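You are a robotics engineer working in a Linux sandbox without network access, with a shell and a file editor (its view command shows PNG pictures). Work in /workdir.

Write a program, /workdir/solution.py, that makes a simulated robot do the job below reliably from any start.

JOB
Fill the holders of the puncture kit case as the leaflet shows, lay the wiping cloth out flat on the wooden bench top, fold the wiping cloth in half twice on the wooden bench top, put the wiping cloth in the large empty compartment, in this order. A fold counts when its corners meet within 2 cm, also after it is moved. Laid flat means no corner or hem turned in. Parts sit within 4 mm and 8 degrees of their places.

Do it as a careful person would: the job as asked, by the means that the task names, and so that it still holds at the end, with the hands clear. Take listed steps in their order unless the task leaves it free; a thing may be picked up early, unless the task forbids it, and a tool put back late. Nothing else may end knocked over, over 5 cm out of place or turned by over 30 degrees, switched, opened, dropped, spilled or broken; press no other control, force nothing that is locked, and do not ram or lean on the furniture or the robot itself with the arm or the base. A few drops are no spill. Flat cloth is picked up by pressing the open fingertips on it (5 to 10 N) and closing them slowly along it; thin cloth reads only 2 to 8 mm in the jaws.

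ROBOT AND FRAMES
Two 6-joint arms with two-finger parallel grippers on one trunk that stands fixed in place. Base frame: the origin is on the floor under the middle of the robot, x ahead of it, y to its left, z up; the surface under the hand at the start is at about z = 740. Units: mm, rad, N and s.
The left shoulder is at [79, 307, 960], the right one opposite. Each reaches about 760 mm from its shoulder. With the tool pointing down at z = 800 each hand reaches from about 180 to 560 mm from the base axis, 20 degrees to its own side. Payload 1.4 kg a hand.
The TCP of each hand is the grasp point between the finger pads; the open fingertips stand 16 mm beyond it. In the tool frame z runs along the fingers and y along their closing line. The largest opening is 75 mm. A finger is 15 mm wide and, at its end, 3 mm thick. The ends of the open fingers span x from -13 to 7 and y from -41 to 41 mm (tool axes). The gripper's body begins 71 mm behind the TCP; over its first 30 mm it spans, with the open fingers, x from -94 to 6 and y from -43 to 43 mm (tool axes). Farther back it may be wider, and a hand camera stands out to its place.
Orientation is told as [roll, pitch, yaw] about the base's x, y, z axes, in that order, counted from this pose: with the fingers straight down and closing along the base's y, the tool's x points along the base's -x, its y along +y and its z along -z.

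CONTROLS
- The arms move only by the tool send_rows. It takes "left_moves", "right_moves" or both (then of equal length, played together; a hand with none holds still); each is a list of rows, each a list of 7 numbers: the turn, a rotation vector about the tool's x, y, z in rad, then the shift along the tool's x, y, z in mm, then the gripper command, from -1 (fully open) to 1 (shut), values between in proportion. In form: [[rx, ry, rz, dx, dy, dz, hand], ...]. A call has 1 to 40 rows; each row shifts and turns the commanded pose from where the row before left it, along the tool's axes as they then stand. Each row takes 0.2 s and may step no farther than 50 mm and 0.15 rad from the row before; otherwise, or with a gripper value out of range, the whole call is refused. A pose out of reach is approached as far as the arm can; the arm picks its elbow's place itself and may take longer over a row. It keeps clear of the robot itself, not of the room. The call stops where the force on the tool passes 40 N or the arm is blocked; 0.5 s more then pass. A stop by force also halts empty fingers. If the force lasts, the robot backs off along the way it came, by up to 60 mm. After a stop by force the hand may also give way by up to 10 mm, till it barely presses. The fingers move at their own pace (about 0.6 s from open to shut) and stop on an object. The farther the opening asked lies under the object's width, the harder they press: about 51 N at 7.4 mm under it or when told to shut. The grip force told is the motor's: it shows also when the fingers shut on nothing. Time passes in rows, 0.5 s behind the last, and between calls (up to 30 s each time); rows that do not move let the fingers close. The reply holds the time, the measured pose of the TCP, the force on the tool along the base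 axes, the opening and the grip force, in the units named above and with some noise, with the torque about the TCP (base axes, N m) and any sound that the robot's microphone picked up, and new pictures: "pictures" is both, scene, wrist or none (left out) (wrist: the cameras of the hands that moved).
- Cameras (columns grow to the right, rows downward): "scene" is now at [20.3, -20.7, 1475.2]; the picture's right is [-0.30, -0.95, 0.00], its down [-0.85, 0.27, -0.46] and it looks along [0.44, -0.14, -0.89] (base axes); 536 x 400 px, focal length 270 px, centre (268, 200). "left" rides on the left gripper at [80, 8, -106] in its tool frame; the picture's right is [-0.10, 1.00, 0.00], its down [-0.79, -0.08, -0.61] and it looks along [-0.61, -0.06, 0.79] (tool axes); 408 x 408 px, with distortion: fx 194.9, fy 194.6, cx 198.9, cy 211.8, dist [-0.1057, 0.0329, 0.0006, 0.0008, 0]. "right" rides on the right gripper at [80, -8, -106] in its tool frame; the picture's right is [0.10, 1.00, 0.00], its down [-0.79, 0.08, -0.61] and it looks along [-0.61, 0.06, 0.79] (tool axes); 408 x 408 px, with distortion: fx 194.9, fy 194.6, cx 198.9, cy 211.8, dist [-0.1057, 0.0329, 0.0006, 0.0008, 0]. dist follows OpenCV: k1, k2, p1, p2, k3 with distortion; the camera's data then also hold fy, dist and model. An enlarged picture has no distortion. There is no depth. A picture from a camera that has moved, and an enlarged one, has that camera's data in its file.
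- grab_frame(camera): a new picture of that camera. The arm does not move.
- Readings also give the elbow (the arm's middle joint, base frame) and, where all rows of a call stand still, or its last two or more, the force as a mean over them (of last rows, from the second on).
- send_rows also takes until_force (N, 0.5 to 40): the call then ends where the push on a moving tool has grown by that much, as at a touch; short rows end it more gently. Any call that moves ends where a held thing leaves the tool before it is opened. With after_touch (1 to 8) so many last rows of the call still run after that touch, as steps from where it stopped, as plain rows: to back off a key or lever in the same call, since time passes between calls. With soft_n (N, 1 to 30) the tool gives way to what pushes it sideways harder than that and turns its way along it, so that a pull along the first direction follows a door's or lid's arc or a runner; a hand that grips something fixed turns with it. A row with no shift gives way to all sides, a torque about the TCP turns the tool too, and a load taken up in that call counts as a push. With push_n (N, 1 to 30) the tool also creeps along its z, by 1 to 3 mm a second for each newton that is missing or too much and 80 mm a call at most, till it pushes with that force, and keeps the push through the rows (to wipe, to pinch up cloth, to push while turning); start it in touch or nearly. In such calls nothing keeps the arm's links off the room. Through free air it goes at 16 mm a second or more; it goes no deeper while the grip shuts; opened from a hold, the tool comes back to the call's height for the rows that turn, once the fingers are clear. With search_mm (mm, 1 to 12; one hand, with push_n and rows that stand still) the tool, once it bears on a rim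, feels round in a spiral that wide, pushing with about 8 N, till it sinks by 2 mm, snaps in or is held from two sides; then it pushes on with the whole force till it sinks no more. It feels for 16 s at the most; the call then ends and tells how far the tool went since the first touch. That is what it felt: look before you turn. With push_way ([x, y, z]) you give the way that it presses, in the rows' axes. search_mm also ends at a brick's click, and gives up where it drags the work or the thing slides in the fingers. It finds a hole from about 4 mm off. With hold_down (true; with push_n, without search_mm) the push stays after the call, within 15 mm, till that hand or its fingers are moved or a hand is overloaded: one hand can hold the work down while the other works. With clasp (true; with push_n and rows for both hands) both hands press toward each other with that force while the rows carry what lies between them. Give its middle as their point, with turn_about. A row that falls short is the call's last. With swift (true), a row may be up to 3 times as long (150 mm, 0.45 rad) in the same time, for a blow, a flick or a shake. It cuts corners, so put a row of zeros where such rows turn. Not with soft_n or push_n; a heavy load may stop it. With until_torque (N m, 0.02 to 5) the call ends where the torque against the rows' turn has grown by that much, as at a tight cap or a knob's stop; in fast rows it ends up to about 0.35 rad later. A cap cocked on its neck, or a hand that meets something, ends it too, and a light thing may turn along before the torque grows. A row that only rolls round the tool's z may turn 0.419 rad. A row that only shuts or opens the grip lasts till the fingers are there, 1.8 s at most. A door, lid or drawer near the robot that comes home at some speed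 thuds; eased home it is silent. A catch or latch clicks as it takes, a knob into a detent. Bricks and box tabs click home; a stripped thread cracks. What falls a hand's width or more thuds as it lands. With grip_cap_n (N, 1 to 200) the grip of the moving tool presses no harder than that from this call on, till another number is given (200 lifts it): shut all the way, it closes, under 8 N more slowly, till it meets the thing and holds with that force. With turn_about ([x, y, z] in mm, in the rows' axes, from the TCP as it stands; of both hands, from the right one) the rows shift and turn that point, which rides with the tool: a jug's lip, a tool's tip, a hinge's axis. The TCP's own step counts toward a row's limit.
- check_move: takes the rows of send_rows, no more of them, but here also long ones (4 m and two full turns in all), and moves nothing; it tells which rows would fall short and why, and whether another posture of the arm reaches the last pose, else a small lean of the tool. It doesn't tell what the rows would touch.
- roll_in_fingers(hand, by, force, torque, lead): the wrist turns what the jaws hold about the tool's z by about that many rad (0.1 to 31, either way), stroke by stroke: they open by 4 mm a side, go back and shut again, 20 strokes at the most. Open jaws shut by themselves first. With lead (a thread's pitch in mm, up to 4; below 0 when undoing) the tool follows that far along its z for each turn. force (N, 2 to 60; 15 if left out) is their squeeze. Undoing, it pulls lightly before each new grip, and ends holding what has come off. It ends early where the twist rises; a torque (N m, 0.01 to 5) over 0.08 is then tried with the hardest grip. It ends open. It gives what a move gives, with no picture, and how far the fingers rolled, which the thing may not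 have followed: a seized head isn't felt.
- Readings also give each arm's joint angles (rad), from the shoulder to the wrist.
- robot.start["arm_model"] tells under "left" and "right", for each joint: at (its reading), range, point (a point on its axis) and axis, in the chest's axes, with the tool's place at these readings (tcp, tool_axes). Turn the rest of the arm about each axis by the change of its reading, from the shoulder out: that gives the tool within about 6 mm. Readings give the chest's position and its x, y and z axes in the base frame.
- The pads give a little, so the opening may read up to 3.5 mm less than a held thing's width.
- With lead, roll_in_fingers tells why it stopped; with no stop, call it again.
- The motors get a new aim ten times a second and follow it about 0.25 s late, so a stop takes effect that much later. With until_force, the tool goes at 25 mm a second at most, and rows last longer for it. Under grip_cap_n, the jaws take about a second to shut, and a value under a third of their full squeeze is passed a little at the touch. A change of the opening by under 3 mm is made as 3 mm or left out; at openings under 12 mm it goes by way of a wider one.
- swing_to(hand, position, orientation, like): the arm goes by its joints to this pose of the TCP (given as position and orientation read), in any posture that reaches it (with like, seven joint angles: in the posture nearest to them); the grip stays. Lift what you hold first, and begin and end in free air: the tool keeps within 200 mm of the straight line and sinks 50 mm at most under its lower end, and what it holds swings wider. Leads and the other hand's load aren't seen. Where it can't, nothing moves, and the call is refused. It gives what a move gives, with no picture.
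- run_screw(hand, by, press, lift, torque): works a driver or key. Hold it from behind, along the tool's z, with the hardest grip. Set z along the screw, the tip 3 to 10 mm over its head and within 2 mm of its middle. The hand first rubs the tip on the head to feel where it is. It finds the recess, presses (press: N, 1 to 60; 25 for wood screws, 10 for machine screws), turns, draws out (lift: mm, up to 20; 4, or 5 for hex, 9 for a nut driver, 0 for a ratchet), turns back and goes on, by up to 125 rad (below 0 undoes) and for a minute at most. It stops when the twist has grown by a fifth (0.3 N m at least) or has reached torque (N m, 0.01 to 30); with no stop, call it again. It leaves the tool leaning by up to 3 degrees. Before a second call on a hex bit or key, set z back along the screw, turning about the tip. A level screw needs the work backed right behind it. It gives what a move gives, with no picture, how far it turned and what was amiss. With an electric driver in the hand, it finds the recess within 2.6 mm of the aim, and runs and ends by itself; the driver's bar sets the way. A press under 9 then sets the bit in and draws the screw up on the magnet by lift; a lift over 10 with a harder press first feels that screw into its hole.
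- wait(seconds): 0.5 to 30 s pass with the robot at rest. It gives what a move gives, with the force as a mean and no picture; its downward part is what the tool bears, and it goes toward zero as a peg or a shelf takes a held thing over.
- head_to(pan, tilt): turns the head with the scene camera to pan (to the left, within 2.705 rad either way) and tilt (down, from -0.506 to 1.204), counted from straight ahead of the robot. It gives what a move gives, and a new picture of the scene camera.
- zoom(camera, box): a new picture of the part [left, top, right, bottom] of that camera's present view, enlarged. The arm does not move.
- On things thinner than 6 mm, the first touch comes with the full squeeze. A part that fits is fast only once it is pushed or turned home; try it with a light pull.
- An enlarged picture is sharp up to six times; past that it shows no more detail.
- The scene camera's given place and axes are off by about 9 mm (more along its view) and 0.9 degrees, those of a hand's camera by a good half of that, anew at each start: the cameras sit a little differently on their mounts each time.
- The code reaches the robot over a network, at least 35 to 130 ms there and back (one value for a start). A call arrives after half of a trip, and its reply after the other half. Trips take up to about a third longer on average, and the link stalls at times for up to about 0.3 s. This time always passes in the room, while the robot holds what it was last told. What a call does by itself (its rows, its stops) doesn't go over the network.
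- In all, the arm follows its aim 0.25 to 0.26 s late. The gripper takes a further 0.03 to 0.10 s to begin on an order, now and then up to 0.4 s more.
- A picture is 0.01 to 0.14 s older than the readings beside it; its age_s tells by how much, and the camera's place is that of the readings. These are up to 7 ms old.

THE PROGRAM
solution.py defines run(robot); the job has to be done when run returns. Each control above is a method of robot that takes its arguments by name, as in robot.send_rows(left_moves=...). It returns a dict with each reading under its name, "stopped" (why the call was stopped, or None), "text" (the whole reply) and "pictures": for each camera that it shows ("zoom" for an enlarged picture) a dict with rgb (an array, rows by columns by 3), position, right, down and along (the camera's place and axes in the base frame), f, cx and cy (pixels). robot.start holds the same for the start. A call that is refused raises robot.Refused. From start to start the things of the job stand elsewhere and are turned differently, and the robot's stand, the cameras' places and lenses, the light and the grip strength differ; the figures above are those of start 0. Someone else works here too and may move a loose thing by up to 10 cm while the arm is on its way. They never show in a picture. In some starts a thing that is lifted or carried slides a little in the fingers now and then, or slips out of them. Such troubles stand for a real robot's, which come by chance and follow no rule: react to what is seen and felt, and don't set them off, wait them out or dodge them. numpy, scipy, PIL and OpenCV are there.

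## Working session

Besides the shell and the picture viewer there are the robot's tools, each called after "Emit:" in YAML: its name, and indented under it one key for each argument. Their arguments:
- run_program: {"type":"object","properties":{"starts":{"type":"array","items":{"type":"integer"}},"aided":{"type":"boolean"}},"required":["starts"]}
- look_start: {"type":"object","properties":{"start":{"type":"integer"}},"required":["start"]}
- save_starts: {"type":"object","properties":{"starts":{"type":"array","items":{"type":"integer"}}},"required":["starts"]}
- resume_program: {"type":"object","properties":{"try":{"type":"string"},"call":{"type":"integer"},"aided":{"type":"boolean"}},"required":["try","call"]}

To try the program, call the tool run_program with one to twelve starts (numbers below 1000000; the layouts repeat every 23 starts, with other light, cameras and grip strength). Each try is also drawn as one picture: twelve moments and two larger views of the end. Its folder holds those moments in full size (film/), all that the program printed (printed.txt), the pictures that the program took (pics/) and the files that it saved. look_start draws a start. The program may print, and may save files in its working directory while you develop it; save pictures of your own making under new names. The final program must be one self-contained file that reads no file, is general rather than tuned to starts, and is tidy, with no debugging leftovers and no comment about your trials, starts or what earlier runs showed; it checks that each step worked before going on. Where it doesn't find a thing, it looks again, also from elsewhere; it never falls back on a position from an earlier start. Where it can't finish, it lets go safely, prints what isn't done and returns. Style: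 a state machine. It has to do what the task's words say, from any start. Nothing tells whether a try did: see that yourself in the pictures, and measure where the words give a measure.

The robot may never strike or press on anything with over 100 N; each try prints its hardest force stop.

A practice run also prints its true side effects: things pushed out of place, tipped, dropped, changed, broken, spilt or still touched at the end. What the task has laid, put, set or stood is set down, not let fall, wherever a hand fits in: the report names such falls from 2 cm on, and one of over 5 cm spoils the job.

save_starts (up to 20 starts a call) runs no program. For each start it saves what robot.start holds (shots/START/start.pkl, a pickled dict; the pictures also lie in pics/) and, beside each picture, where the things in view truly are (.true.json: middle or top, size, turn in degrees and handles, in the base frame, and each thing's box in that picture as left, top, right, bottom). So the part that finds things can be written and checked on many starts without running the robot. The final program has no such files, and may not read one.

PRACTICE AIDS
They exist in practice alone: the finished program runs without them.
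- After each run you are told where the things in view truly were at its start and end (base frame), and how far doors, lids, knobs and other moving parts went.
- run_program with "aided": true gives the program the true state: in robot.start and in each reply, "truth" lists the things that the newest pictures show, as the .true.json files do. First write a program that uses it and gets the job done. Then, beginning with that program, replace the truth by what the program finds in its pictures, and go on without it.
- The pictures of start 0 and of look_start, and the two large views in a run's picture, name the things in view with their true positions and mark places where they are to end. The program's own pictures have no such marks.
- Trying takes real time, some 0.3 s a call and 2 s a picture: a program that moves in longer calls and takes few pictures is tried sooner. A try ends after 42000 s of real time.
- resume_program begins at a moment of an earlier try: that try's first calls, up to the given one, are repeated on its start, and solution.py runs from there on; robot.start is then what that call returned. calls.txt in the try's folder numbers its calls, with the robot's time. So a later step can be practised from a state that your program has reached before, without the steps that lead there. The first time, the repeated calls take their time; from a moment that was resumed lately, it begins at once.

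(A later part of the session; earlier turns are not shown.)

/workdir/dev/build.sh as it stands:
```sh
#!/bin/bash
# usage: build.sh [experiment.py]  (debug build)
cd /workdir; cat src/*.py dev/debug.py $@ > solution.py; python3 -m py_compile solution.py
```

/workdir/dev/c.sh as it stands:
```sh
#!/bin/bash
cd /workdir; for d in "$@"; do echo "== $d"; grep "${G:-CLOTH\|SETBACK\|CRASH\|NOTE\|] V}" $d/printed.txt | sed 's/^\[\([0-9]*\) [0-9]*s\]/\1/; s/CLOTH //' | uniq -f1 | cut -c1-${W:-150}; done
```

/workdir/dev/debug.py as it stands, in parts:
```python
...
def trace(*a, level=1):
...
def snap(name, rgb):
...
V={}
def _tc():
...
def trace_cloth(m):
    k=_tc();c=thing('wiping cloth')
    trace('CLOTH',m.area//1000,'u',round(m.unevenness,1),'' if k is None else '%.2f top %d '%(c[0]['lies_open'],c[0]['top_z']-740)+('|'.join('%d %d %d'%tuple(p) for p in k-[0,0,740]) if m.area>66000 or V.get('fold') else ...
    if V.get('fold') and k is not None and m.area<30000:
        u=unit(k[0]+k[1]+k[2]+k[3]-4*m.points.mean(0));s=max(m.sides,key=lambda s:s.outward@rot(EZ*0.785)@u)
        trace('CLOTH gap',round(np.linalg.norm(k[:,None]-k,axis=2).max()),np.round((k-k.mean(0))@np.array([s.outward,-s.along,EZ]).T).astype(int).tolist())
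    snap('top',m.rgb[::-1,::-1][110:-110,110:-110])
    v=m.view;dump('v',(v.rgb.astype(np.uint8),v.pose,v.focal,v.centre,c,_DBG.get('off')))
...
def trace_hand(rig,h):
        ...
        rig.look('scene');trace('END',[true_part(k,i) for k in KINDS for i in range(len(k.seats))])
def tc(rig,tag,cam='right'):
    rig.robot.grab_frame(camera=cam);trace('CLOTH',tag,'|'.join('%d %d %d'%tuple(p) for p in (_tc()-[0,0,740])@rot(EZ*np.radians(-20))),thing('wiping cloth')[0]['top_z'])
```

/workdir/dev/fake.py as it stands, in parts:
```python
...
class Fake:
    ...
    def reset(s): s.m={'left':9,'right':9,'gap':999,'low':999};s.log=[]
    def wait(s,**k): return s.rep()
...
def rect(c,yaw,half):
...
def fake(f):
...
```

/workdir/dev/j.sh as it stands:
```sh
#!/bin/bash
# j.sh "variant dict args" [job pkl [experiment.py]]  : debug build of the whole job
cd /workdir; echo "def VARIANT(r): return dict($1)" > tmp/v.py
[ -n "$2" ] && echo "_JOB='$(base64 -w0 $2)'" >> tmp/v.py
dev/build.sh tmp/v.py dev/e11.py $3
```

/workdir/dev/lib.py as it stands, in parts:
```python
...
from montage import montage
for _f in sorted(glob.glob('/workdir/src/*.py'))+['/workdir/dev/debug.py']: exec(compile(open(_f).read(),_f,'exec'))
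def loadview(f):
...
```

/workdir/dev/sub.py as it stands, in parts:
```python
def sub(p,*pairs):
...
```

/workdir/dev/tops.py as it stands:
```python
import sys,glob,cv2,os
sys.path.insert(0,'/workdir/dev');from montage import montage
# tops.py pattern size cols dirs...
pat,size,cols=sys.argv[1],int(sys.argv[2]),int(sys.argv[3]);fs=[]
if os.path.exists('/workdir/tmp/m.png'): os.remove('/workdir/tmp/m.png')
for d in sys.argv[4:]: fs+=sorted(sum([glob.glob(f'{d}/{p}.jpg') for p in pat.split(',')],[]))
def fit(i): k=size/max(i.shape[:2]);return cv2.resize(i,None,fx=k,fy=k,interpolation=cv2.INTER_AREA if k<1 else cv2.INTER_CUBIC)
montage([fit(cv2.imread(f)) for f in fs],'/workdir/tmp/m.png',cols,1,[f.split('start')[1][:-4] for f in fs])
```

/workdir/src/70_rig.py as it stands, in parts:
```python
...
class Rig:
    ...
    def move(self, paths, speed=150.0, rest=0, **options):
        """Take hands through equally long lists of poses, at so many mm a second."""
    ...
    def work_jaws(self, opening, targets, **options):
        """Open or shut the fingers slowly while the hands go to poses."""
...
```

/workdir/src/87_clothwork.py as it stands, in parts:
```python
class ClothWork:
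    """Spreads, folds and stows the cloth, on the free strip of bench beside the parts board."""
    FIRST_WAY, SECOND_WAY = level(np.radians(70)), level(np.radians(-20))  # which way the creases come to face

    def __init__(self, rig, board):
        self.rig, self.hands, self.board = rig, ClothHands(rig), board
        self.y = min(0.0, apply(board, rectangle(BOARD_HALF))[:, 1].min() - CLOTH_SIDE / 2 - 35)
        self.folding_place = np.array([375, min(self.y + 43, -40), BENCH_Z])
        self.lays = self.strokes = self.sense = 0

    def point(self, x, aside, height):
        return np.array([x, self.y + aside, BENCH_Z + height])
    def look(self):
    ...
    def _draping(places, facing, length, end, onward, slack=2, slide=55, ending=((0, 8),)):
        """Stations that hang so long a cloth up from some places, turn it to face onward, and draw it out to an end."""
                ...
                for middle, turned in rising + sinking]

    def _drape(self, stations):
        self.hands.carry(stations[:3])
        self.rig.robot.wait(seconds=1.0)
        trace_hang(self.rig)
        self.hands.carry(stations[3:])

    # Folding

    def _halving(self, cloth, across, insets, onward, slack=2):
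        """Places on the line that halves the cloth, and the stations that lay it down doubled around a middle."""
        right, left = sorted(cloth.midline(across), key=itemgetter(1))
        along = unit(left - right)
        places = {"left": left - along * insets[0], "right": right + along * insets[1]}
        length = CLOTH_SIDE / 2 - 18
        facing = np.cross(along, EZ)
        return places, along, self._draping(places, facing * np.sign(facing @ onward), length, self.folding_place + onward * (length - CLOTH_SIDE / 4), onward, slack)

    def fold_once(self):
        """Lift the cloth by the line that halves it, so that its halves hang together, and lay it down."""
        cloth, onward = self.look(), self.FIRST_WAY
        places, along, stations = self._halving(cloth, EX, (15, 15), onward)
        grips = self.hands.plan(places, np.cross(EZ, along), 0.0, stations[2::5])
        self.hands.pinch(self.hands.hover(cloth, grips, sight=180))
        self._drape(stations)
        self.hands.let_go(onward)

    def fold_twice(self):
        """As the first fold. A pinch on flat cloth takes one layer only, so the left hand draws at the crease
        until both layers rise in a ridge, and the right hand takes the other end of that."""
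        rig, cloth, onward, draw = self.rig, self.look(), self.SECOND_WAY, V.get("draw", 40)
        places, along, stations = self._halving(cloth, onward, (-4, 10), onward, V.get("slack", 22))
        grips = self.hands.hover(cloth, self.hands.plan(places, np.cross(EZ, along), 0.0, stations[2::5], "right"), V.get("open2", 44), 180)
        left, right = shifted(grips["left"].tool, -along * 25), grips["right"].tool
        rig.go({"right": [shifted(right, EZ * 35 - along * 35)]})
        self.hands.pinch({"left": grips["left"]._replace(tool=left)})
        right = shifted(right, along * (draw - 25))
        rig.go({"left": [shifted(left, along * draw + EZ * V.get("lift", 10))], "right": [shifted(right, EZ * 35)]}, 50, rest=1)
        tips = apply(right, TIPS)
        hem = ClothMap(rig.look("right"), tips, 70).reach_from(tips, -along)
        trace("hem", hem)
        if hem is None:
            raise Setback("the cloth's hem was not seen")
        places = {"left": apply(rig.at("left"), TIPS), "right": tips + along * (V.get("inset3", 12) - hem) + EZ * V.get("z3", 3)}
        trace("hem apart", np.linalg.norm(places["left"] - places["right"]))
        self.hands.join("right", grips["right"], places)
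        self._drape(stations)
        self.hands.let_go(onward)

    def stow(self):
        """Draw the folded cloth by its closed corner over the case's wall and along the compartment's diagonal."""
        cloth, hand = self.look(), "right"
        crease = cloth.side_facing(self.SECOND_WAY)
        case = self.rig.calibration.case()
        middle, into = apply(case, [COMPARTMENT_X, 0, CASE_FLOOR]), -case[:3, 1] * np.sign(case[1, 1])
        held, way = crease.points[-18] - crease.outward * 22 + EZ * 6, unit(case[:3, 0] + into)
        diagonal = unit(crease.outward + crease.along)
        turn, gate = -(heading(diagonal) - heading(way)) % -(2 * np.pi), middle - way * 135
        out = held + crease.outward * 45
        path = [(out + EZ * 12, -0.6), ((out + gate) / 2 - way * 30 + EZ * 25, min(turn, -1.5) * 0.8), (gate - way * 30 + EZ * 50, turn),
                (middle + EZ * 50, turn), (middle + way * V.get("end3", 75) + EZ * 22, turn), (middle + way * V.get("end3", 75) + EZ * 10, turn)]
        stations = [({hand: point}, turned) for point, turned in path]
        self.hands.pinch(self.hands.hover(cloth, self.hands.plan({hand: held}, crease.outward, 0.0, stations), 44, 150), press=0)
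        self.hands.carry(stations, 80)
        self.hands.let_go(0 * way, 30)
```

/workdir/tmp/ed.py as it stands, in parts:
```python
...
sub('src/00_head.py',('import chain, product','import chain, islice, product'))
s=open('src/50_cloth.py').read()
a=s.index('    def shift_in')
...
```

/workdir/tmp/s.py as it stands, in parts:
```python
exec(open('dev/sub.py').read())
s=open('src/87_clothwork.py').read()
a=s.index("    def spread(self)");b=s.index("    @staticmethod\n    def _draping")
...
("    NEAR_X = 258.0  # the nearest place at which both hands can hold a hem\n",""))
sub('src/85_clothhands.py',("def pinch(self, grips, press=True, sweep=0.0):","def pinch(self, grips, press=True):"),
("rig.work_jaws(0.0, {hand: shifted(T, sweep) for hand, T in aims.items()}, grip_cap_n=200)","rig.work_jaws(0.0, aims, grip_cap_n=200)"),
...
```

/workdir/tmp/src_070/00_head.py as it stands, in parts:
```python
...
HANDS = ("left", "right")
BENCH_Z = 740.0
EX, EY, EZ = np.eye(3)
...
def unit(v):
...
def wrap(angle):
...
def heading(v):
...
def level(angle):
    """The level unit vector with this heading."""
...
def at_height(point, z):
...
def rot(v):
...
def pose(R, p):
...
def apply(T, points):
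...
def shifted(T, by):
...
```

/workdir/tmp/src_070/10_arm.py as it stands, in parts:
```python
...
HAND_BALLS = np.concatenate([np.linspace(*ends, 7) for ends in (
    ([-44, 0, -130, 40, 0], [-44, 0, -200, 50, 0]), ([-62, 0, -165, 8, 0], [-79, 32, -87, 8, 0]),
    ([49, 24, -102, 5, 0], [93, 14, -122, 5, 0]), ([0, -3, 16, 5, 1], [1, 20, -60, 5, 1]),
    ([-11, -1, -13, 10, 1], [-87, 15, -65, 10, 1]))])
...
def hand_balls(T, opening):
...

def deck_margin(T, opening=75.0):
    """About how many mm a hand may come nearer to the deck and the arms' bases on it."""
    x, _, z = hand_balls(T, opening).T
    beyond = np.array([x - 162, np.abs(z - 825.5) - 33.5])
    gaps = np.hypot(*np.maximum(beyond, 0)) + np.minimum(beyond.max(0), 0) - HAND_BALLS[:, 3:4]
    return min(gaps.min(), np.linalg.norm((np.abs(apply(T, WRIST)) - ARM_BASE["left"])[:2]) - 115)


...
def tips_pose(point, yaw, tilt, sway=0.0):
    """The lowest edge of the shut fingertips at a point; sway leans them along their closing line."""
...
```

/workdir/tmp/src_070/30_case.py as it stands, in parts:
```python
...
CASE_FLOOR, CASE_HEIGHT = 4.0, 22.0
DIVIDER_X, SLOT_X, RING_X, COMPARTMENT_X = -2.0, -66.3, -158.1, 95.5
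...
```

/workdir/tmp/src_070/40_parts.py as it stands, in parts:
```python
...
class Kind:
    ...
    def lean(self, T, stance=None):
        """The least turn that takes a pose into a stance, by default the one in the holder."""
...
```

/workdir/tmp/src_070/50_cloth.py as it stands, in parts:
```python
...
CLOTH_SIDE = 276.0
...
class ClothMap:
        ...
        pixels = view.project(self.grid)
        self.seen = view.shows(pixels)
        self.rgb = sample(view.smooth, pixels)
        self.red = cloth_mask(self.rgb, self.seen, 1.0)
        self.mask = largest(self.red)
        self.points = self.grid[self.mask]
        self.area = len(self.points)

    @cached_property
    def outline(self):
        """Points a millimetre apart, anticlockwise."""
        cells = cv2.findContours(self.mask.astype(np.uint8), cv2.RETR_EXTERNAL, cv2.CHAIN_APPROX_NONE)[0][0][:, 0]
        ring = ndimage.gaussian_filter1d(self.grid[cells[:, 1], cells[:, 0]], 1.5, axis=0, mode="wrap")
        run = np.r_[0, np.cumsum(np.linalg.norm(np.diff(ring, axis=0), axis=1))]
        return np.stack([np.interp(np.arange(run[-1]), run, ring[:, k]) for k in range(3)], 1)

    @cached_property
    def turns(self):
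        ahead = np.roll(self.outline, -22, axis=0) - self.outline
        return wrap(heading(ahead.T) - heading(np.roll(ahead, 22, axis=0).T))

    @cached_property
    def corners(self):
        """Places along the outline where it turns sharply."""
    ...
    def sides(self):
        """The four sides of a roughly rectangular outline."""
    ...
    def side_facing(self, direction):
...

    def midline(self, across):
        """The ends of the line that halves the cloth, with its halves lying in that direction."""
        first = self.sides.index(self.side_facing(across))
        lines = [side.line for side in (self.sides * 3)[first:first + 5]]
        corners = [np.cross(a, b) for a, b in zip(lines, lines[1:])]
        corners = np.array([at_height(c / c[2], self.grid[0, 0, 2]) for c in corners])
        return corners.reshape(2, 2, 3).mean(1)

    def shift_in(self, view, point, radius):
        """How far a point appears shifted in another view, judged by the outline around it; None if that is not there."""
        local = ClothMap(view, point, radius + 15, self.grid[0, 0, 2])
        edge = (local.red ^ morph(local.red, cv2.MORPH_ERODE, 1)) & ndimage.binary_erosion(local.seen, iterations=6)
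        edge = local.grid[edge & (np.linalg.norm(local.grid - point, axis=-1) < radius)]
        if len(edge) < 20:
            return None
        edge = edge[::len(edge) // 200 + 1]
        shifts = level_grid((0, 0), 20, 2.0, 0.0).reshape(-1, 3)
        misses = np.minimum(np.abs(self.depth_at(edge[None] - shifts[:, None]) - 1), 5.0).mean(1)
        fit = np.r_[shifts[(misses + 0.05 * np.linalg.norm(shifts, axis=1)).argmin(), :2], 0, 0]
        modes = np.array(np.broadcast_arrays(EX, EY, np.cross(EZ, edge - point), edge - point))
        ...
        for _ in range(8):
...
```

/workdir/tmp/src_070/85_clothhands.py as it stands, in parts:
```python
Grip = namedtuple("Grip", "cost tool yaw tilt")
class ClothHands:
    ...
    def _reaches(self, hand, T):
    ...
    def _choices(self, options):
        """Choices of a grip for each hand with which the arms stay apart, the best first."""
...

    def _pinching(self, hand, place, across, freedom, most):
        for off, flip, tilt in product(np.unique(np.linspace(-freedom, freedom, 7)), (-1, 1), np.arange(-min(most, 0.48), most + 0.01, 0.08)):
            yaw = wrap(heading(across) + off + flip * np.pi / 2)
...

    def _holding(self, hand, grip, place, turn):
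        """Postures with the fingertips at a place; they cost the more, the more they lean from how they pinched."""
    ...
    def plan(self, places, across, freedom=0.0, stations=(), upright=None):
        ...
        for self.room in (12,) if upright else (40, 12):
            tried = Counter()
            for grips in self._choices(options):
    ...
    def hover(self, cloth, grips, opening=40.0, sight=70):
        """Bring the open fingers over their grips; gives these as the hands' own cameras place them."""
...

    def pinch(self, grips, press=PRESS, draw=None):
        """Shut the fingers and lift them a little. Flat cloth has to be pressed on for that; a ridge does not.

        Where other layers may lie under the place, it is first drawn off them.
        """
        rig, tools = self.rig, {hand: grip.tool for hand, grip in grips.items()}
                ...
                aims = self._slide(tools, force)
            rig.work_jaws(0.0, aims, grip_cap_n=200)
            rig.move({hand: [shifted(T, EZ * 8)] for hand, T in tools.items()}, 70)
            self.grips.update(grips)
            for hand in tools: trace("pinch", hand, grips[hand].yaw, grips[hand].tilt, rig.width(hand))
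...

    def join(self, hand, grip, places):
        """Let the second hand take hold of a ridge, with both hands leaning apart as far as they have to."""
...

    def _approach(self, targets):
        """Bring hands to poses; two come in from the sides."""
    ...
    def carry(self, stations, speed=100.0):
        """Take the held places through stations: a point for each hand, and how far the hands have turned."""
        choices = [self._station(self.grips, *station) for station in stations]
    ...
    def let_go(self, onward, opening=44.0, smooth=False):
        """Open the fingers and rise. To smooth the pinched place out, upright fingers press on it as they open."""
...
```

View /workdir/tmp/m.png

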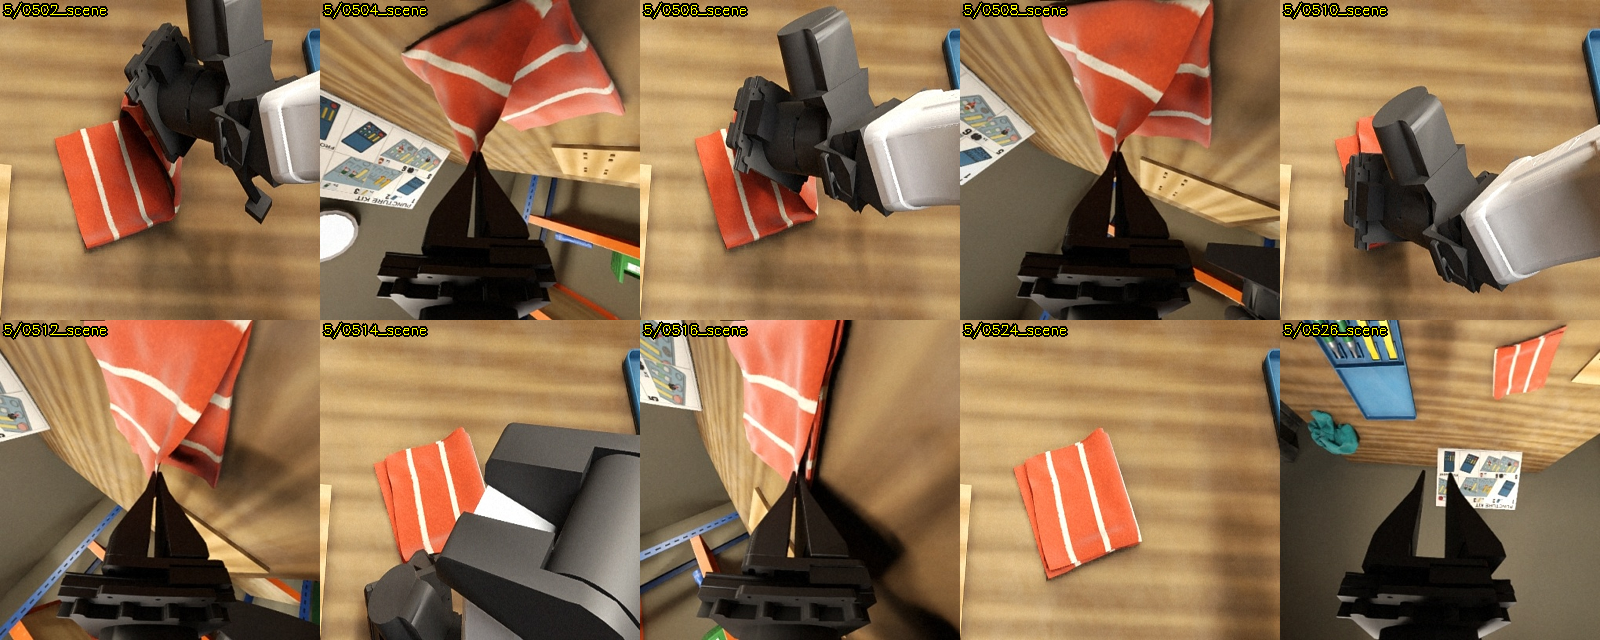

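```bash
cd /workdir && python3 - <<'EOF'
exec(open('dev/sub.py').read())
s=open('src/50_cloth.py').read()
i=s.index("    def midline(");j=s.index("    def shift_in")
s=s[:i]+'''    @cached_property
    def box(self):
        """Where the lines of the sides meet: near right, far right, far left and near left."""
        first = self.sides.index(self.side_facing(-EX))
        lines = [side.line for side in (self.sides * 3)[first:first + 5]]
        return np.array([at_height(point / point[2], self.grid[0, 0, 2]) for point in map(np.cross, lines, lines[1:])])

'''+s[j:]
open('src/50_cloth.py','w').write(s)

s=open('src/85_clothhands.py').read()
i=s.index("    def _holding(");j=s.index("            tried = Counter()")
s=s[:i]+'''    def _holding(self, hand, grip, place, turn, lean):
        """Postures with the fingertips at a place; they cost the more, the farther they are from the lean asked for."""
        yaw = grip.yaw + turn
        best_tilt, best_sway = grip.tilt + lean @ level(yaw), lean @ level(yaw + np.pi / 2)
        tilts = best_tilt + np.arange(-0.3, 0.9, 0.1)
        for tilt in tilts[(tilts > -0.52) & (tilts < min(0.8 + (place[2] - BENCH_Z) / 200, 1.2))]:
            for sway in sorted(np.arange(-1.0, 1.05, 0.1), key=lambda sway: abs(sway - best_sway)):
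                T = tips_pose(place, yaw, tilt, sway)
                if self._reaches(hand, T) and over_bench(T) > 6:
                    yield Grip(2 * (tilt - best_tilt) ** 2 + (sway - best_sway) ** 2, T, yaw, tilt)
                    break

    def _station(self, grips, places, turn=0.0, lean=0 * EZ):
        return next(self._choices({hand: list(self._holding(hand, grips[hand], place, turn, lean))
                                   for hand, place in places.items()}), None)

    def plan(self, places, across, freedom=0.0, stations=()):
        """The best grips at places that close about along a direction and can be taken through stations, or None."""
        options = {hand: list(self._pinching(hand, place, across, freedom)) for hand, place in places.items()}
        for self.room in (40, 12):
'''+s[j:]
i=s.index("    def join(");j=s.index("    def _approach")
s=s[:i]+s[j:]
open('src/85_clothhands.py','w').write(s)
sub('src/85_clothhands.py',("across, freedom, most):","across, freedom):"),("np.arange(-min(most, 0.48), most + 0.01, 0.08)","np.arange(-0.48, 0.81, 0.08)"),
('''"""Take the held places through stations: a point for each hand, and how far the hands have turned."""''','''"""Take the held places through stations: a point for each hand, how far the hands have turned, and which
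        way and how far the fingers lean."""'''))
sub('src/10_arm.py',('''def deck_margin(''','''def over_bench(T):
    """How far the gripper's body and its camera stay over the bench."""
    heights = (hand_balls(T, 0.0)[..., 2] - HAND_BALLS[:, 3])[:, HAND_BALLS[:, 2] < -40]
    return heights.min() - BENCH_Z


def deck_margin('''))

s=open('src/87_clothwork.py').read()
i=s.index("    # Folding")
s=s[:i]+'''    # Folding

    def fold_once(self):
        """Lift the cloth by the line that halves it, so that its halves hang together, and lay it down crease first."""
        cloth, length = self.look(), CLOTH_SIDE / 2 - 18
        right, left = cloth.box.reshape(2, 2, 3).mean(1)
        along = unit(left - right)
        places, facing = {"left": left - along * 15, "right": right + along * 15}, np.cross(EZ, along)
        stations = self._draping(places, facing, length, self.point(350, -40, 0), -EX)
        stations[-4:] = [(*station, EX * lean * V.get("sway1", 0.9)) for station, lean in zip(stations[-4:], (0.3, 0.7, 1, 1))]
        self.hands.pinch(self.hands.hover(cloth, self.hands.plan(places, facing, 0.0, stations[2::5]), sight=180))
        self._drape(stations)
        self.hands.let_go(-EX, 20)

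    def fold_twice(self):
        """Take one end of the crease, where both layers are joined, and swing it round onto the other end."""
        cloth, hand = self.look(), "right"
        right, left = cloth.box[[0, 3]]
        along = unit(left - right)
        inward = np.cross(along, EZ)
        start, end = right + along * 22 + inward * 6 + EZ * 4, left - along * V.get("short", 8) + inward * V.get("in2", 6) + EZ * 10
        stations = self._swinging(hand, start, end)
        grips = self.hands.plan({hand: start}, inward, 0.0, stations[3::3])
        self.hands.pinch(self.hands.hover(cloth, grips, 44, 150), press=0)
        self.hands.carry(stations[:6], 80)
        self.rig.robot.wait(seconds=0.5)
        trace_hand(self.rig, hand)
        shift = cloth.shift_in(self.rig.look(hand), left, 55)
        self.hands.carry(self._swinging(hand, start, end + (0 if shift is None else shift))[6:], 60)
        self.hands.let_go(-inward, 20)

    @staticmethod
    def _swinging(hand, start, end):
        """Stations on a half circle that leans over the cloth's open side, so that the free corners trail into place."""
        stations = []
        for turn, rise, slack, sway in ((0, 0.26, 0, 0), (0.17, 0.6, 4, 0), (0.8, 0.84, 6, 0), (1.57, 0.84, 6, 0), (2.1, 0.77, 4, 0.2),
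                                        (2.53, 0.6, 2, 0.4), (2.83, 0.4, 1, 0.6), (3.02, 0.2, 0, 0.8), (3.1, 0.1, 0, 0.9), (np.pi, 0.02, 0, 0.9)):
            outward = level(heading(start - end) + turn)
            way = (outward * np.cos(rise) + EZ * np.sin(rise)) * (np.linalg.norm(end - start) / 2 - slack)
            stations.append(({hand: (start + end) / 2 + way}, turn, outward * rise + np.cross(outward, EZ) * sway))
        return stations

    def stow(self):
        """Draw the folded cloth by its closed corner over the case's wall and along the compartment's diagonal."""
        cloth, hand = self.look(), "right"
        corner, crease = cloth.box[0], cloth.side_facing(-EY)
        case = self.rig.calibration.case()
        middle, into = apply(case, [COMPARTMENT_X, 0, CASE_FLOOR]), -case[:3, 1] * np.sign(case[1, 1])
        held, way = corner + crease.along * V.get("along3", 20) - crease.outward * V.get("deep3", 18) + EZ * 6, unit(case[:3, 0] + into)
        diagonal = heading(crease.outward - crease.along)
        gate, end = middle - way * 165, middle + way * V.get("end3", 75)
        first, last = (wrap(heading(direction) - diagonal) for direction in (gate - held, way))
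        path = [(held + (gate - held) * 0.2 + EZ * 12, first / 2), (held + (gate - held) * 0.6 - way * 20 + EZ * 25, first), (gate + EZ * 50, (first + last) / 2),
                (middle + EZ * 50, last), (end + EZ * 22, last), (end + EZ * 10, last)]
        stations = [({hand: point}, turned) for point, turned in path]
        self.hands.pinch(self.hands.hover(cloth, self.hands.plan({hand: held}, crease.outward, 0.0, stations), 44, 150), press=0)
        tc(self.rig, 'gripped')
        self.hands.carry(stations, 80)
        tc(self.rig, 'carried')
        self.hands.let_go(0 * way, 30)
'''
open('src/87_clothwork.py','w').write(s)
sub('src/87_clothwork.py',("""    FIRST_WAY, SECOND_WAY = level(np.radians(70)), level(np.radians(-20))  # which way the creases come to face
""",""),("""        self.folding_place = np.array([375, min(self.y + 43, -40), BENCH_Z])
""",""))
s=open('dev/debug.py').read()
s=s[:s.index("def tc(")]+'''def tc(rig,tag,cam='right'):
    if _tc() is None: return
    rig.robot.grab_frame(camera=cam);trace('CLOTH',tag,gaps(_tc()))
def gaps(k):
    D=np.linalg.norm(k[:,None]-k,axis=2)
    if D.max()<150: return 'gap %d '%D.max()+'|'.join('%d %d %d'%tuple(p) for p in np.round(k-[*k.mean(0)[:2],740])[np.argsort(k[:,2])])
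    o=np.argsort(k[:,1]);return 'pairs(top-bottom) '+'|'.join('%d %d %d'%tuple(np.round(np.diff(p[np.argsort(p[:,2])],axis=0)[0])) for p in (k[o[:2]],k[o[2:]]))
'''
i=s.index("    if V.get('fold') and k is not None and m.area<30000");j=s.index("    snap('top'")
s=s[:i]+"    if V.get('fold') and k is not None: trace('CLOTH',gaps(k))\n"+s[j:]
s=s.replace("if m.area>66000 or V.get('fold') else","if m.area>66000 else")
open('dev/debug.py','w').write(s)
EOF
cat > tmp/t.py <<'EOF'
exec(open('dev/fake.py').read())
for y in (0,-100,-200,-275):
  for rev in (0,np.pi):
    job=fake('runs/067_start5/0463_jfold_once.pkl');w=job.cloth;w.y=y;f=job.rig.robot
    job.rig.calibration.case=lambda:pose(rot(EZ*rev),[400,y-380,740])
    for n,c in (('fold_once',rect(np.array([420,y]),0.05,(137,137))),('fold_twice',rect(np.array([412,y-40]),0.02,(68,138))),('stow',rect(np.array([412,y+29]),0.02,(68,68))))[2*(rev>0):]:
        job.seen=[c];w.look();f.reset()
        try: getattr(w,n)()
        except Setback as e: print(e)
        print(y,n,f.m,np.round([f.T[h][:3,2] for h in HANDS],1).tolist())
EOF
time python3 tmp/t.py
```

```text
0 fold_once {'left': 0.09, 'right': 0.08, 'gap': 49, 'low': 2} [[0.6, -0.2, -0.7], [0.6, 0.1, -0.8]]
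0 fold_twice {'left': 9, 'right': 0.08, 'gap': 150, 'low': 23} [[0.6, 0.0, -0.8], [0.7, 0.0, -0.8]]
0 stow {'left': 9, 'right': 0.18, 'gap': 293, 'low': 27} [[0.6, 0.0, -0.8], [-0.0, -0.0, -1.0]]
0 stow {'left': 9, 'right': 0.19, 'gap': 292, 'low': 27} [[0.6, 0.0, -0.8], [-0.0, -0.0, -1.0]]
-100 fold_once {'left': 0.1, 'right': 0.08, 'gap': 43, 'low': -2} [[0.6, -0.2, -0.7], [0.6, -0.0, -0.8]]
-100 fold_twice {'left': 9, 'right': 0.17, 'gap': 232, 'low': 23} [[0.6, 0.0, -0.8], [0.6, 0.0, -0.8]]
-100 stow {'left': 9, 'right': 0.11, 'gap': 369, 'low': 27} [[0.6, 0.0, -0.8], [0.1, -0.1, -1.0]]
-100 stow {'left': 9, 'right': 0.2, 'gap': 370, 'low': 27} [[0.6, 0.0, -0.8], [-0.0, 0.0, -1.0]]
-200 fold_once {'left': 0.08, 'right': 0.09, 'gap': 56, 'low': -9} [[0.7, -0.3, -0.7], [0.6, 0.0, -0.8]]
-200 fold_twice {'left': 9, 'right': 0.17, 'gap': 323, 'low': 23} [[0.6, 0.0, -0.8], [0.6, 0.0, -0.8]]
-200 stow {'left': 9, 'right': 0.1, 'gap': 431, 'low': 19} [[0.6, 0.0, -0.8], [0.7, -0.3, -0.6]]
-200 stow {'left': 9, 'right': 0.22, 'gap': 433, 'low': 27} [[0.6, 0.0, -0.8], [-0.0, 0.0, -1.0]]
-275 fold_once {'left': 0.08, 'right': 0.1, 'gap': 94, 'low': -20} [[0.6, -0.6, -0.6], [0.6, 0.0, -0.8]]
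-275 fold_twice {'left': 9, 'right': 0.17, 'gap': 371, 'low': 23} [[0.6, 0.0, -0.8], [0.6, 0.0, -0.8]]
-275 stow {'left': 9, 'right': 0.08, 'gap': 435, 'low': 15} [[0.6, 0.0, -0.8], [0.8, -0.4, -0.5]]
-275 stow {'left': 9, 'right': 0.22, 'gap': 433, 'low': 27} [[0.6, 0.0, -0.8], [-0.0, 0.0, -1.0]]
real	0m9.077s
user	0m8.622s
sys	0m0.160s
```

```bash
cd /workdir && sed -i 's/self.point(350, -40, 0), -EX/self.point(378, -20, 0), -EX/' src/87_clothwork.py && sed -i 's/412,y-40/440,y-20/; s/412,y+29/440,y+49/' tmp/t.py && python3 tmp/t.py && dev/j.sh "pics=1,stop='restore'" runs/067_start5/0463_jfold_once.pkl; rm tmp/m.png
```

```text
0 fold_once {'left': 0.23, 'right': 0.2, 'gap': 49, 'low': 2} [[0.7, -0.2, -0.7], [0.7, 0.1, -0.7]]
0 fold_twice {'left': 9, 'right': 0.09, 'gap': 151, 'low': 21} [[0.6, 0.0, -0.8], [0.7, 0.0, -0.7]]
0 stow {'left': 9, 'right': 0.18, 'gap': 297, 'low': 27} [[0.6, 0.0, -0.8], [-0.0, -0.0, -1.0]]
0 stow {'left': 9, 'right': 0.18, 'gap': 296, 'low': 27} [[0.6, 0.0, -0.8], [-0.0, -0.0, -1.0]]
-100 fold_once {'left': 0.22, 'right': 0.11, 'gap': 43, 'low': -2} [[0.7, -0.2, -0.7], [0.7, -0.0, -0.7]]
-100 fold_twice {'left': 9, 'right': 0.15, 'gap': 229, 'low': 21} [[0.6, 0.0, -0.8], [0.7, 0.0, -0.7]]
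-100 stow {'left': 9, 'right': 0.11, 'gap': 363, 'low': 27} [[0.6, 0.0, -0.8], [0.1, -0.1, -1.0]]
-100 stow {'left': 9, 'right': 0.19, 'gap': 364, 'low': 27} [[0.6, 0.0, -0.8], [-0.0, 0.0, -1.0]]
-200 fold_once {'left': 0.21, 'right': 0.05, 'gap': 56, 'low': -9} [[0.7, -0.3, -0.7], [0.8, -0.0, -0.6]]
-200 fold_twice {'left': 9, 'right': 0.15, 'gap': 317, 'low': 21} [[0.6, 0.0, -0.8], [0.7, 0.0, -0.7]]
-200 stow {'left': 9, 'right': 0.1, 'gap': 425, 'low': 19} [[0.6, 0.0, -0.8], [0.7, -0.3, -0.6]]
-200 stow {'left': 9, 'right': 0.21, 'gap': 427, 'low': 27} [[0.6, 0.0, -0.8], [-0.0, 0.0, -1.0]]
-275 fold_once {'left': 0.08, 'right': 0.05, 'gap': 94, 'low': -20} [[0.7, -0.6, -0.5], [0.8, 0.0, -0.6]]
-275 fold_twice {'left': 9, 'right': 0.16, 'gap': 357, 'low': 21} [[0.6, 0.0, -0.8], [0.7, 0.0, -0.7]]
-275 stow {'left': 9, 'right': 0.08, 'gap': 436, 'low': 15} [[0.6, 0.0, -0.8], [0.8, -0.4, -0.5]]
-275 stow {'left': 9, 'right': 0.22, 'gap': 434, 'low': 27} [[0.6, 0.0, -0.8], [-0.0, 0.0, -1.0]]
```

Emit:
resume_program:
  try: "067_start5"
  call: 463
  aided: true

```text
start 5: the program ran to its end; ended at 806 s after 78 calls; force stops 0; side effects: none; picture: runs/075_start5/film.png
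truly, at the start (base frame, mm): puncture kit case middle [438.0, -147.0, 751.0], turned -87.0 degrees; tyre lever middle [327.0, 201.0, 755.0], turned -78.0 degrees; tyre lever middle [369.0, 103.0, 755.0], turned -94.0 degrees; gas cartridge middle [371.0, 147.0, 760.0], turned -94.0 degrees; gas cartridge middle [366.0, 57.0, 760.0], turned -94.0 degrees; patch tin middle [254.0, 51.0, 760.0], turned -81.0 degrees; spoke key middle [264.0, 117.0, 757.0], turned 52.0 degrees; glue bottle middle [227.0, 219.0, 775.0], turned 13.0 degrees; wiping cloth middle [609.0, 244.0, 756.0], its own corners [[634.0, 284.0, 741.0], [673.0, 223.0, 741.0], [537.0, 170.0, 741.0], [514.0, 338.0, 734.0]], 28% lying open; wooden bench top top [590.0, -300.0, 740.0], turned -90.0 degrees; large empty compartment top [533.0, -142.0, 744.0], turned -87.0 degrees; puncture parts board middle [310.0, 129.0, 746.0], turned -94.0 degrees
truly, at the end (base frame, mm): puncture kit case middle [410.0, -524.0, 751.0], turned -88.0 degrees; tyre lever middle [344.0, -504.0, 750.0], turned -88.0 degrees; tyre lever middle [342.0, -458.0, 750.0], turned -88.0 degrees; gas cartridge middle [343.0, -551.0, 755.0], turned -89.0 degrees; gas cartridge middle [345.0, -596.0, 755.0], turned -88.0 degrees; patch tin middle [251.0, -468.0, 755.0], turned -101.0 degrees; spoke key middle [253.0, -538.0, 752.0], turned 18.0 degrees; glue bottle middle [254.0, -597.0, 770.0], turned -19.0 degrees; wiping cloth middle [519.0, -521.0, 749.0], its own corners [[449.0, -450.0, 748.0], [453.0, -467.0, 753.0], [454.0, -468.0, 754.0], [457.0, -446.0, 745.0]], 27% lying open; wooden bench top top [590.0, -300.0, 740.0], turned -90.0 degrees; large empty compartment top [506.0, -521.0, 744.0], turned -88.0 degrees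; puncture parts board middle [310.0, 129.0, 746.0], turned -94.0 degrees
```

```bash
cd /workdir && W=200 G='CLOTH\|SETBACK\|CRASH\|NOTE\|pinch\|STATE\|shift_in' dev/c.sh runs/075*; python3 dev/tops.py '*top,*hand' 220 7 runs/075*
```

```text
== runs/075_start5
464 STATE fold_once
467 73 u 1.0 0.96 top 12 564 1 3|560 -267 1|303 -278 3|291 -7 2
472 shift_in [ 0.79  3.45 -0.13 -3.07] 0.56
473 shift_in [ 1.49  1.21  0.11 -0.69] 0.81
481 pinch left -1.56 0.16 2.0
481 pinch right -1.56 -0.08 2.2
492 STATE fold_twice
497 38 u 11.1 0.52 top 15 
497 pairs(top-bottom) -13 -16 1|-1 11 3
500 shift_in [-1.6   0.23  0.1   1.78] 0.75
507 pinch right -1.56 0.0 2.0
511 shift_in [-1.1   0.28 -0.09  0.16] 0.32
516 STATE stow
520 20 u 16.3 0.27 top 19 
520 gap 21 2 -1 1|3 -13 1|-5 8 5|-1 6 6
523 shift_in [0.56 0.92 0.38 1.82] 0.47
530 pinch right -0.07 0.0 4.6
531 gripped gap 20 7 -8 1|6 3 3|-7 4 9|-5 2 9
533 carried gap 25 4 12 5|-4 8 8|0 -9 13|0 -10 14
537 STATE restore
541 21 u 16.0 0.27 top 27 
541 gap 23 4 12 5|-4 8 8|0 -9 13|1 -10 14
```

View /workdir/tmp/m.png

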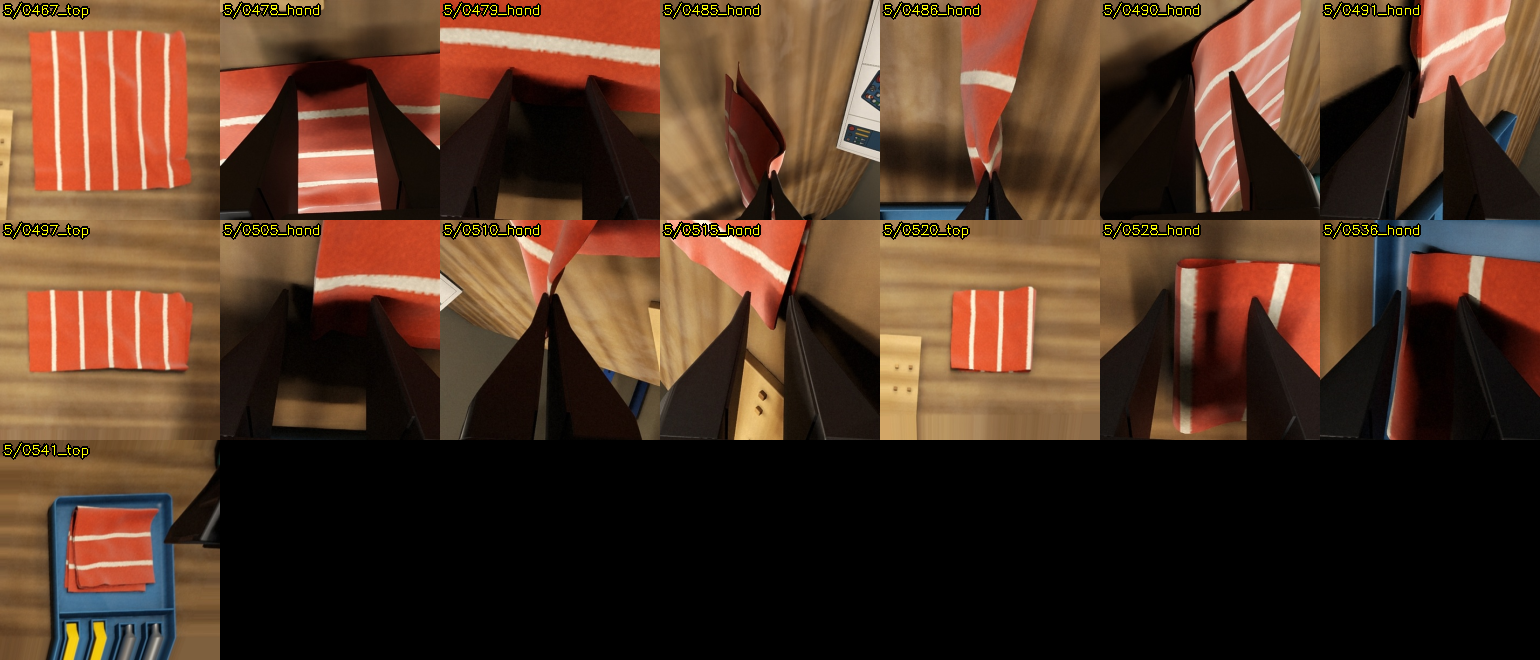

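```bash
cd /workdir && python3 - <<'EOF'
exec(open('dev/sub.py').read())
sub('src/85_clothhands.py',("def pinch(self, grips, press=PRESS, draw=None):","def pinch(self, grips, press=PRESS, draw=None, toward=0 * EZ):"),
("""        Where other layers may lie under the place, it is first drawn off them.
""","""        Where other layers may lie under the place, it is first drawn off them. Where layers must not shift,
        the fingers shut toward the one that pins them down.
"""),
("""            rig.work_jaws(0.0, aims, grip_cap_n=200)
            rig.move({hand: [shifted(T, EZ * 8)] for hand, T in tools.items()}, 70)
""","""            ways = {hand: toward * (openings[hand] / 2 - 2) for hand in tools}
            rig.work_jaws(0.0, {hand: shifted(T, ways[hand]) for hand, T in aims.items()}, grip_cap_n=200)
            rig.move({hand: [shifted(T, ways[hand] + EZ * 8)] for hand, T in tools.items()}, 70)
"""))
s=open('src/87_clothwork.py').read()
i=s.index("    def stow(")
s=s[:i]+'''    def stow(self):
        """Draw the folded cloth by its closed corner over the case's wall and along the compartment's diagonal."""
        cloth, hand = self.look(), "right"
        crease = cloth.side_facing(-EY)
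        held = cloth.box[0] - crease.outward * V.get("deep3", 26) + crease.along * V.get("along3", 24)
        case = self.rig.calibration.case()
        middle, way = apply(case, [COMPARTMENT_X, 0, CASE_FLOOR]), unit(case[:3, 0] - case[:3, 1] * np.sign(case[1, 1]))
        stations = self._towing(hand, held, unit(crease.outward - crease.along), middle + way * V.get("end3", 62), way)
        grips = self.hands.plan({hand: held + crease.outward * 20}, crease.outward, 0.0, stations[::3])
        self.hands.pinch(self.hands.hover(cloth, grips, 40, 150), press=V.get("press3", 4), toward=-crease.outward)
        tc(self.rig, 'gripped')
        for k in range(0, 12, 3):
            self.hands.carry(stations[k:k + 3], 80)
            tc(self.rig, 'carried'); snap('hand', self.rig.look(hand).rgb)
        self.hands.let_go(0 * way, 30)

    @staticmethod
    def _towing(hand, start, facing, end, way):
        """Stations on a curve that ends along a way; the hand turns just as the trailing cloth does, so it is not twisted."""
        gate = end - way * 200
        bend = gate - way * 110
        path = [(1 - t) ** 2 * start + 2 * t * (1 - t) * bend + t ** 2 * gate for t in np.linspace(0, 1, 61)]
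        path += list(np.linspace(gate, end, 61)[1:])
        tail, turns = start - facing * 125, []
        for point in path:
            tail = point - unit(point - tail) * 125
            turns.append(wrap(heading(point - tail) - heading(facing)))
        heights = np.interp(range(len(path)), (0, 40, 60, 100, 120), (12, 25, 50, 45, 8))
        trace("CLOTH turns", np.degrees(turns[10::10]))
        return [({hand: point + EZ * height}, turn) for point, height, turn in zip(path, heights, turns)][10::10]
'''
open('src/87_clothwork.py','w').write(s)
sub('dev/debug.py',("[np.argsort(k[:,2])])",")"),("np.diff(p[np.argsort(p[:,2])],axis=0)[0])) for p in (k[o[:2]],k[o[2:]]))","np.diff(p,axis=0)[0])) for p in (k[np.sort(o[:2])],k[np.sort(o[2:])]))+str(o)"))
EOF
python3 tmp/t.py | grep stow && dev/j.sh "pics=1,stop='restore'" runs/075_start5/0516_jstow.pkl; rm tmp/m.png
```

```text
Traceback (most recent call last):
  File "/workdir/tmp/t.py", line 8, in <module>
    try: getattr(w,n)()
         ~~~~~~~~~~~~^^
  File "/workdir/src/87_clothwork.py", line 187, in stow
    tc(self.rig, 'carried'); snap('hand', self.rig.look(hand).rgb)
                                          ^^^^^^^^^^^^^^^^^^^^^^^
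AttributeError: 'NoneType' object has no attribute 'rgb'
```

Emit:
resume_program:
  try: "075_start5"
  call: 516
  aided: true

```text
start 5: the program ran to its end; ended at 1372 s after 386 calls; force stops 1, the hardest at 41 N; side effects: none; picture: runs/076_start5/film.png
truly, at the start (base frame, mm): puncture kit case middle [438.0, -147.0, 751.0], turned -87.0 degrees; tyre lever middle [327.0, 201.0, 755.0], turned -78.0 degrees; tyre lever middle [369.0, 103.0, 755.0], turned -94.0 degrees; gas cartridge middle [371.0, 147.0, 760.0], turned -94.0 degrees; gas cartridge middle [366.0, 57.0, 760.0], turned -94.0 degrees; patch tin middle [254.0, 51.0, 760.0], turned -81.0 degrees; spoke key middle [264.0, 117.0, 757.0], turned 52.0 degrees; glue bottle middle [227.0, 219.0, 775.0], turned 13.0 degrees; wiping cloth middle [609.0, 244.0, 756.0], its own corners [[634.0, 284.0, 741.0], [673.0, 223.0, 741.0], [537.0, 170.0, 741.0], [514.0, 338.0, 734.0]], 28% lying open; wooden bench top top [590.0, -300.0, 740.0], turned -90.0 degrees; large empty compartment top [533.0, -142.0, 744.0], turned -87.0 degrees; puncture parts board middle [310.0, 129.0, 746.0], turned -94.0 degrees
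truly, at the end (base frame, mm): puncture kit case middle [410.0, -524.0, 751.0], turned -88.0 degrees; tyre lever middle [344.0, -504.0, 750.0], turned -88.0 degrees; tyre lever middle [342.0, -458.0, 750.0], turned -88.0 degrees; gas cartridge middle [343.0, -551.0, 755.0], turned -89.0 degrees; gas cartridge middle [345.0, -596.0, 755.0], turned -88.0 degrees; patch tin middle [250.0, -468.0, 755.0], turned -101.0 degrees; spoke key middle [253.0, -538.0, 752.0], turned 18.0 degrees; glue bottle middle [254.0, -597.0, 770.0], turned -19.0 degrees; wiping cloth middle [443.0, -173.0, 743.0], its own corners [[509.0, -37.0, 749.0], [498.0, -301.0, 747.0], [498.0, -314.0, 749.0], [504.0, -48.0, 744.0]], 50% lying open; wooden bench top top [590.0, -300.0, 740.0], turned -90.0 degrees; large empty compartment top [506.0, -521.0, 744.0], turned -88.0 degrees; puncture parts board middle [310.0, 129.0, 746.0], turned -94.0 degrees; torch middle [439.0, 694.0, 970.0], turned 1.0 degrees
```

```bash
cd /workdir && W=200 G='CLOTH\|SETBACK\|CRASH\|NOTE\|pinch\|STATE\|shift_in' dev/c.sh runs/076*; python3 dev/tops.py '*top,*hand' 220 8 runs/076*
```

```text
== runs/076_start5
464 STATE fold_once
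465 NOTE send_rows stopped in row 4 (right hand): the force on the tool passed its limit at 41 N (the readings are from after the stop); the commanded pose is now the measured one
465 SETBACK a move was stopped: stopped in row 4 (right hand): the force on the tool passed its limit at 41 N (the readings are from after the stop); the commanded pose is now the measured one
465 STATE spread
469 20 u 16.3 0.27 top 19 
472 shift_in [ 0.36  7.14  0.06 -0.37] 0.78
481 pinch right -0.8 0.0 2.9
487 STATE spread
491 18 u 16.7 0.25 top 38 
494 shift_in [-2.4   1.17 -0.37  0.29] 1.46
500 pinch right -0.97 0.0 3.4
506 STATE spread
510 22 u 15.6 0.28 top 40 
513 shift_in [ 1.02 -0.62  0.33  0.27] 0.77
519 pinch right 1.65 0.0 2.2
525 STATE spread
529 29 u 13.5 0.39 top 29 
532 shift_in [-6.03  8.19  0.21  0.15] 1.77
538 pinch right -0.41 0.0 2.8
544 STATE spread
548 25 u 14.8 0.31 top 43 
551 shift_in [-0.3  -0.31 -0.08  0.35] 0.59
557 pinch right 1.14 0.0 2.0
563 STATE spread
567 23 u 15.5 0.32 top 42 
571 shift_in [-5.1  -3.1   0.3   2.65] 3.38
572 shift_in [ 0.41  0.04  0.43 -1.02] 1.38
582 pinch left -1.63 0.4 7.4
582 pinch right -1.63 -0.24 2.1
593 STATE spread
598 35 u 12.0 0.47 top 35 
602 shift_in [-1.76 -0.97  0.32  1.14] 3.23
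603 shift_in [ 0.26  0.45 -0.86  0.16] 1.25
611 NOTE send_rows stopped in row 4 (left hand): the held thing left the tool; the commanded pose is now the measured one
613 pinch left -1.52 0.24 6.0
613 pinch right -1.52 -0.08 2.5
624 STATE spread
629 33 u 12.3 0.46 top 27 
633 shift_in [-1.66 -1.91  0.52  0.31] 3.14
634 shift_in [-0.19  0.4  -0.16  0.9 ] 0.44
643 pinch left -1.37 0.24 2.9
643 pinch right -1.37 -0.16 2.0
654 STATE spread
659 37 u 11.3 0.50 top 27 
663 shift_in [-2.62 -2.87 -0.22  0.5 ] 2.23
664 shift_in [ 0.54  1.03 -0.54 -0.38] 0.75
672 NOTE send_rows stopped in row 7 (left hand): the held thing left the tool; the commanded pose is now the measured one
674 pinch left -1.45 0.24 2.0
674 pinch right -1.45 -0.08 2.4
685 STATE spread
690 60 u 4.5 0.81 top 26 
694 shift_in [-0.53  2.62 -0.67  0.23] 0.94
695 shift_in [1.78 0.88 0.72 0.38] 0.81
705 pinch left -1.69 0.24 0.0
705 pinch right -1.69 0.0 2.1
711 pinch left -1.69 0.24 2.2
722 STATE spread
727 69 u 1.9 0.92 top 17 553 -18 5|560 -272 1|315 -301 1|308 -34 11
727 smooth [-75.    -0.86   0.  ]
730 shift_in [-0.85  0.19  0.09  0.09] 0.69
736 STATE spread
740 72 u 1.4 0.95 top 15 506 -20 5|504 -274 1|253 -302 1|246 -37 9
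740 smooth [-74.99  -1.21   0.  ]
743 shift_in [-1.46  0.82  0.1   0.57] 0.75
749 STATE spread
753 68 u 2.3 0.95 top 15 443 -20 5|441 -273 1|191 -301 1|183 -36 9
757 shift_in [ 0.73  1.81 -0.63  0.66] 0.88
758 shift_in [1.9  0.87 0.62 0.34] 0.56
767 pinch left -1.58 0.24 2.0
767 pinch right -1.58 -0.08 2.1
778 STATE spread
783 66 u 2.9 0.87 top 29 542 -17 1|575 -275 3|358 -323 1|320 -58 12
783 smooth [-74.43  -9.26   0.  ]
786 shift_in [-1.05  0.38  0.13 -0.39] 0.82
792 STATE spread
796 73 u 1.2 0.97 top 13 520 -19 3|554 -282 1|297 -330 1|258 -67 9
796 STATE fold_once
799 73 u 1.2 0.97 top 13 520 -19 3|554 -282 1|297 -330 1|258 -67 9
804 shift_in [-1.87  2.45  0.11 -0.4 ] 0.88
805 shift_in [ 1.36  0.53 -0.06 -0.54] 0.74
814 pinch left -1.42 0.16 2.0
814 pinch right -1.42 0.0 2.1
825 STATE fold_twice
830 38 u 11.1 0.50 top 16 
830 pairs(top-bottom) 0 -13 2|5 11 5
833 shift_in [ 1.39 -2.08 -0.25  1.03] 1.52
840 pinch right -1.59 0.0 0.0
847 SETBACK the fingers did not get hold of the cloth
```

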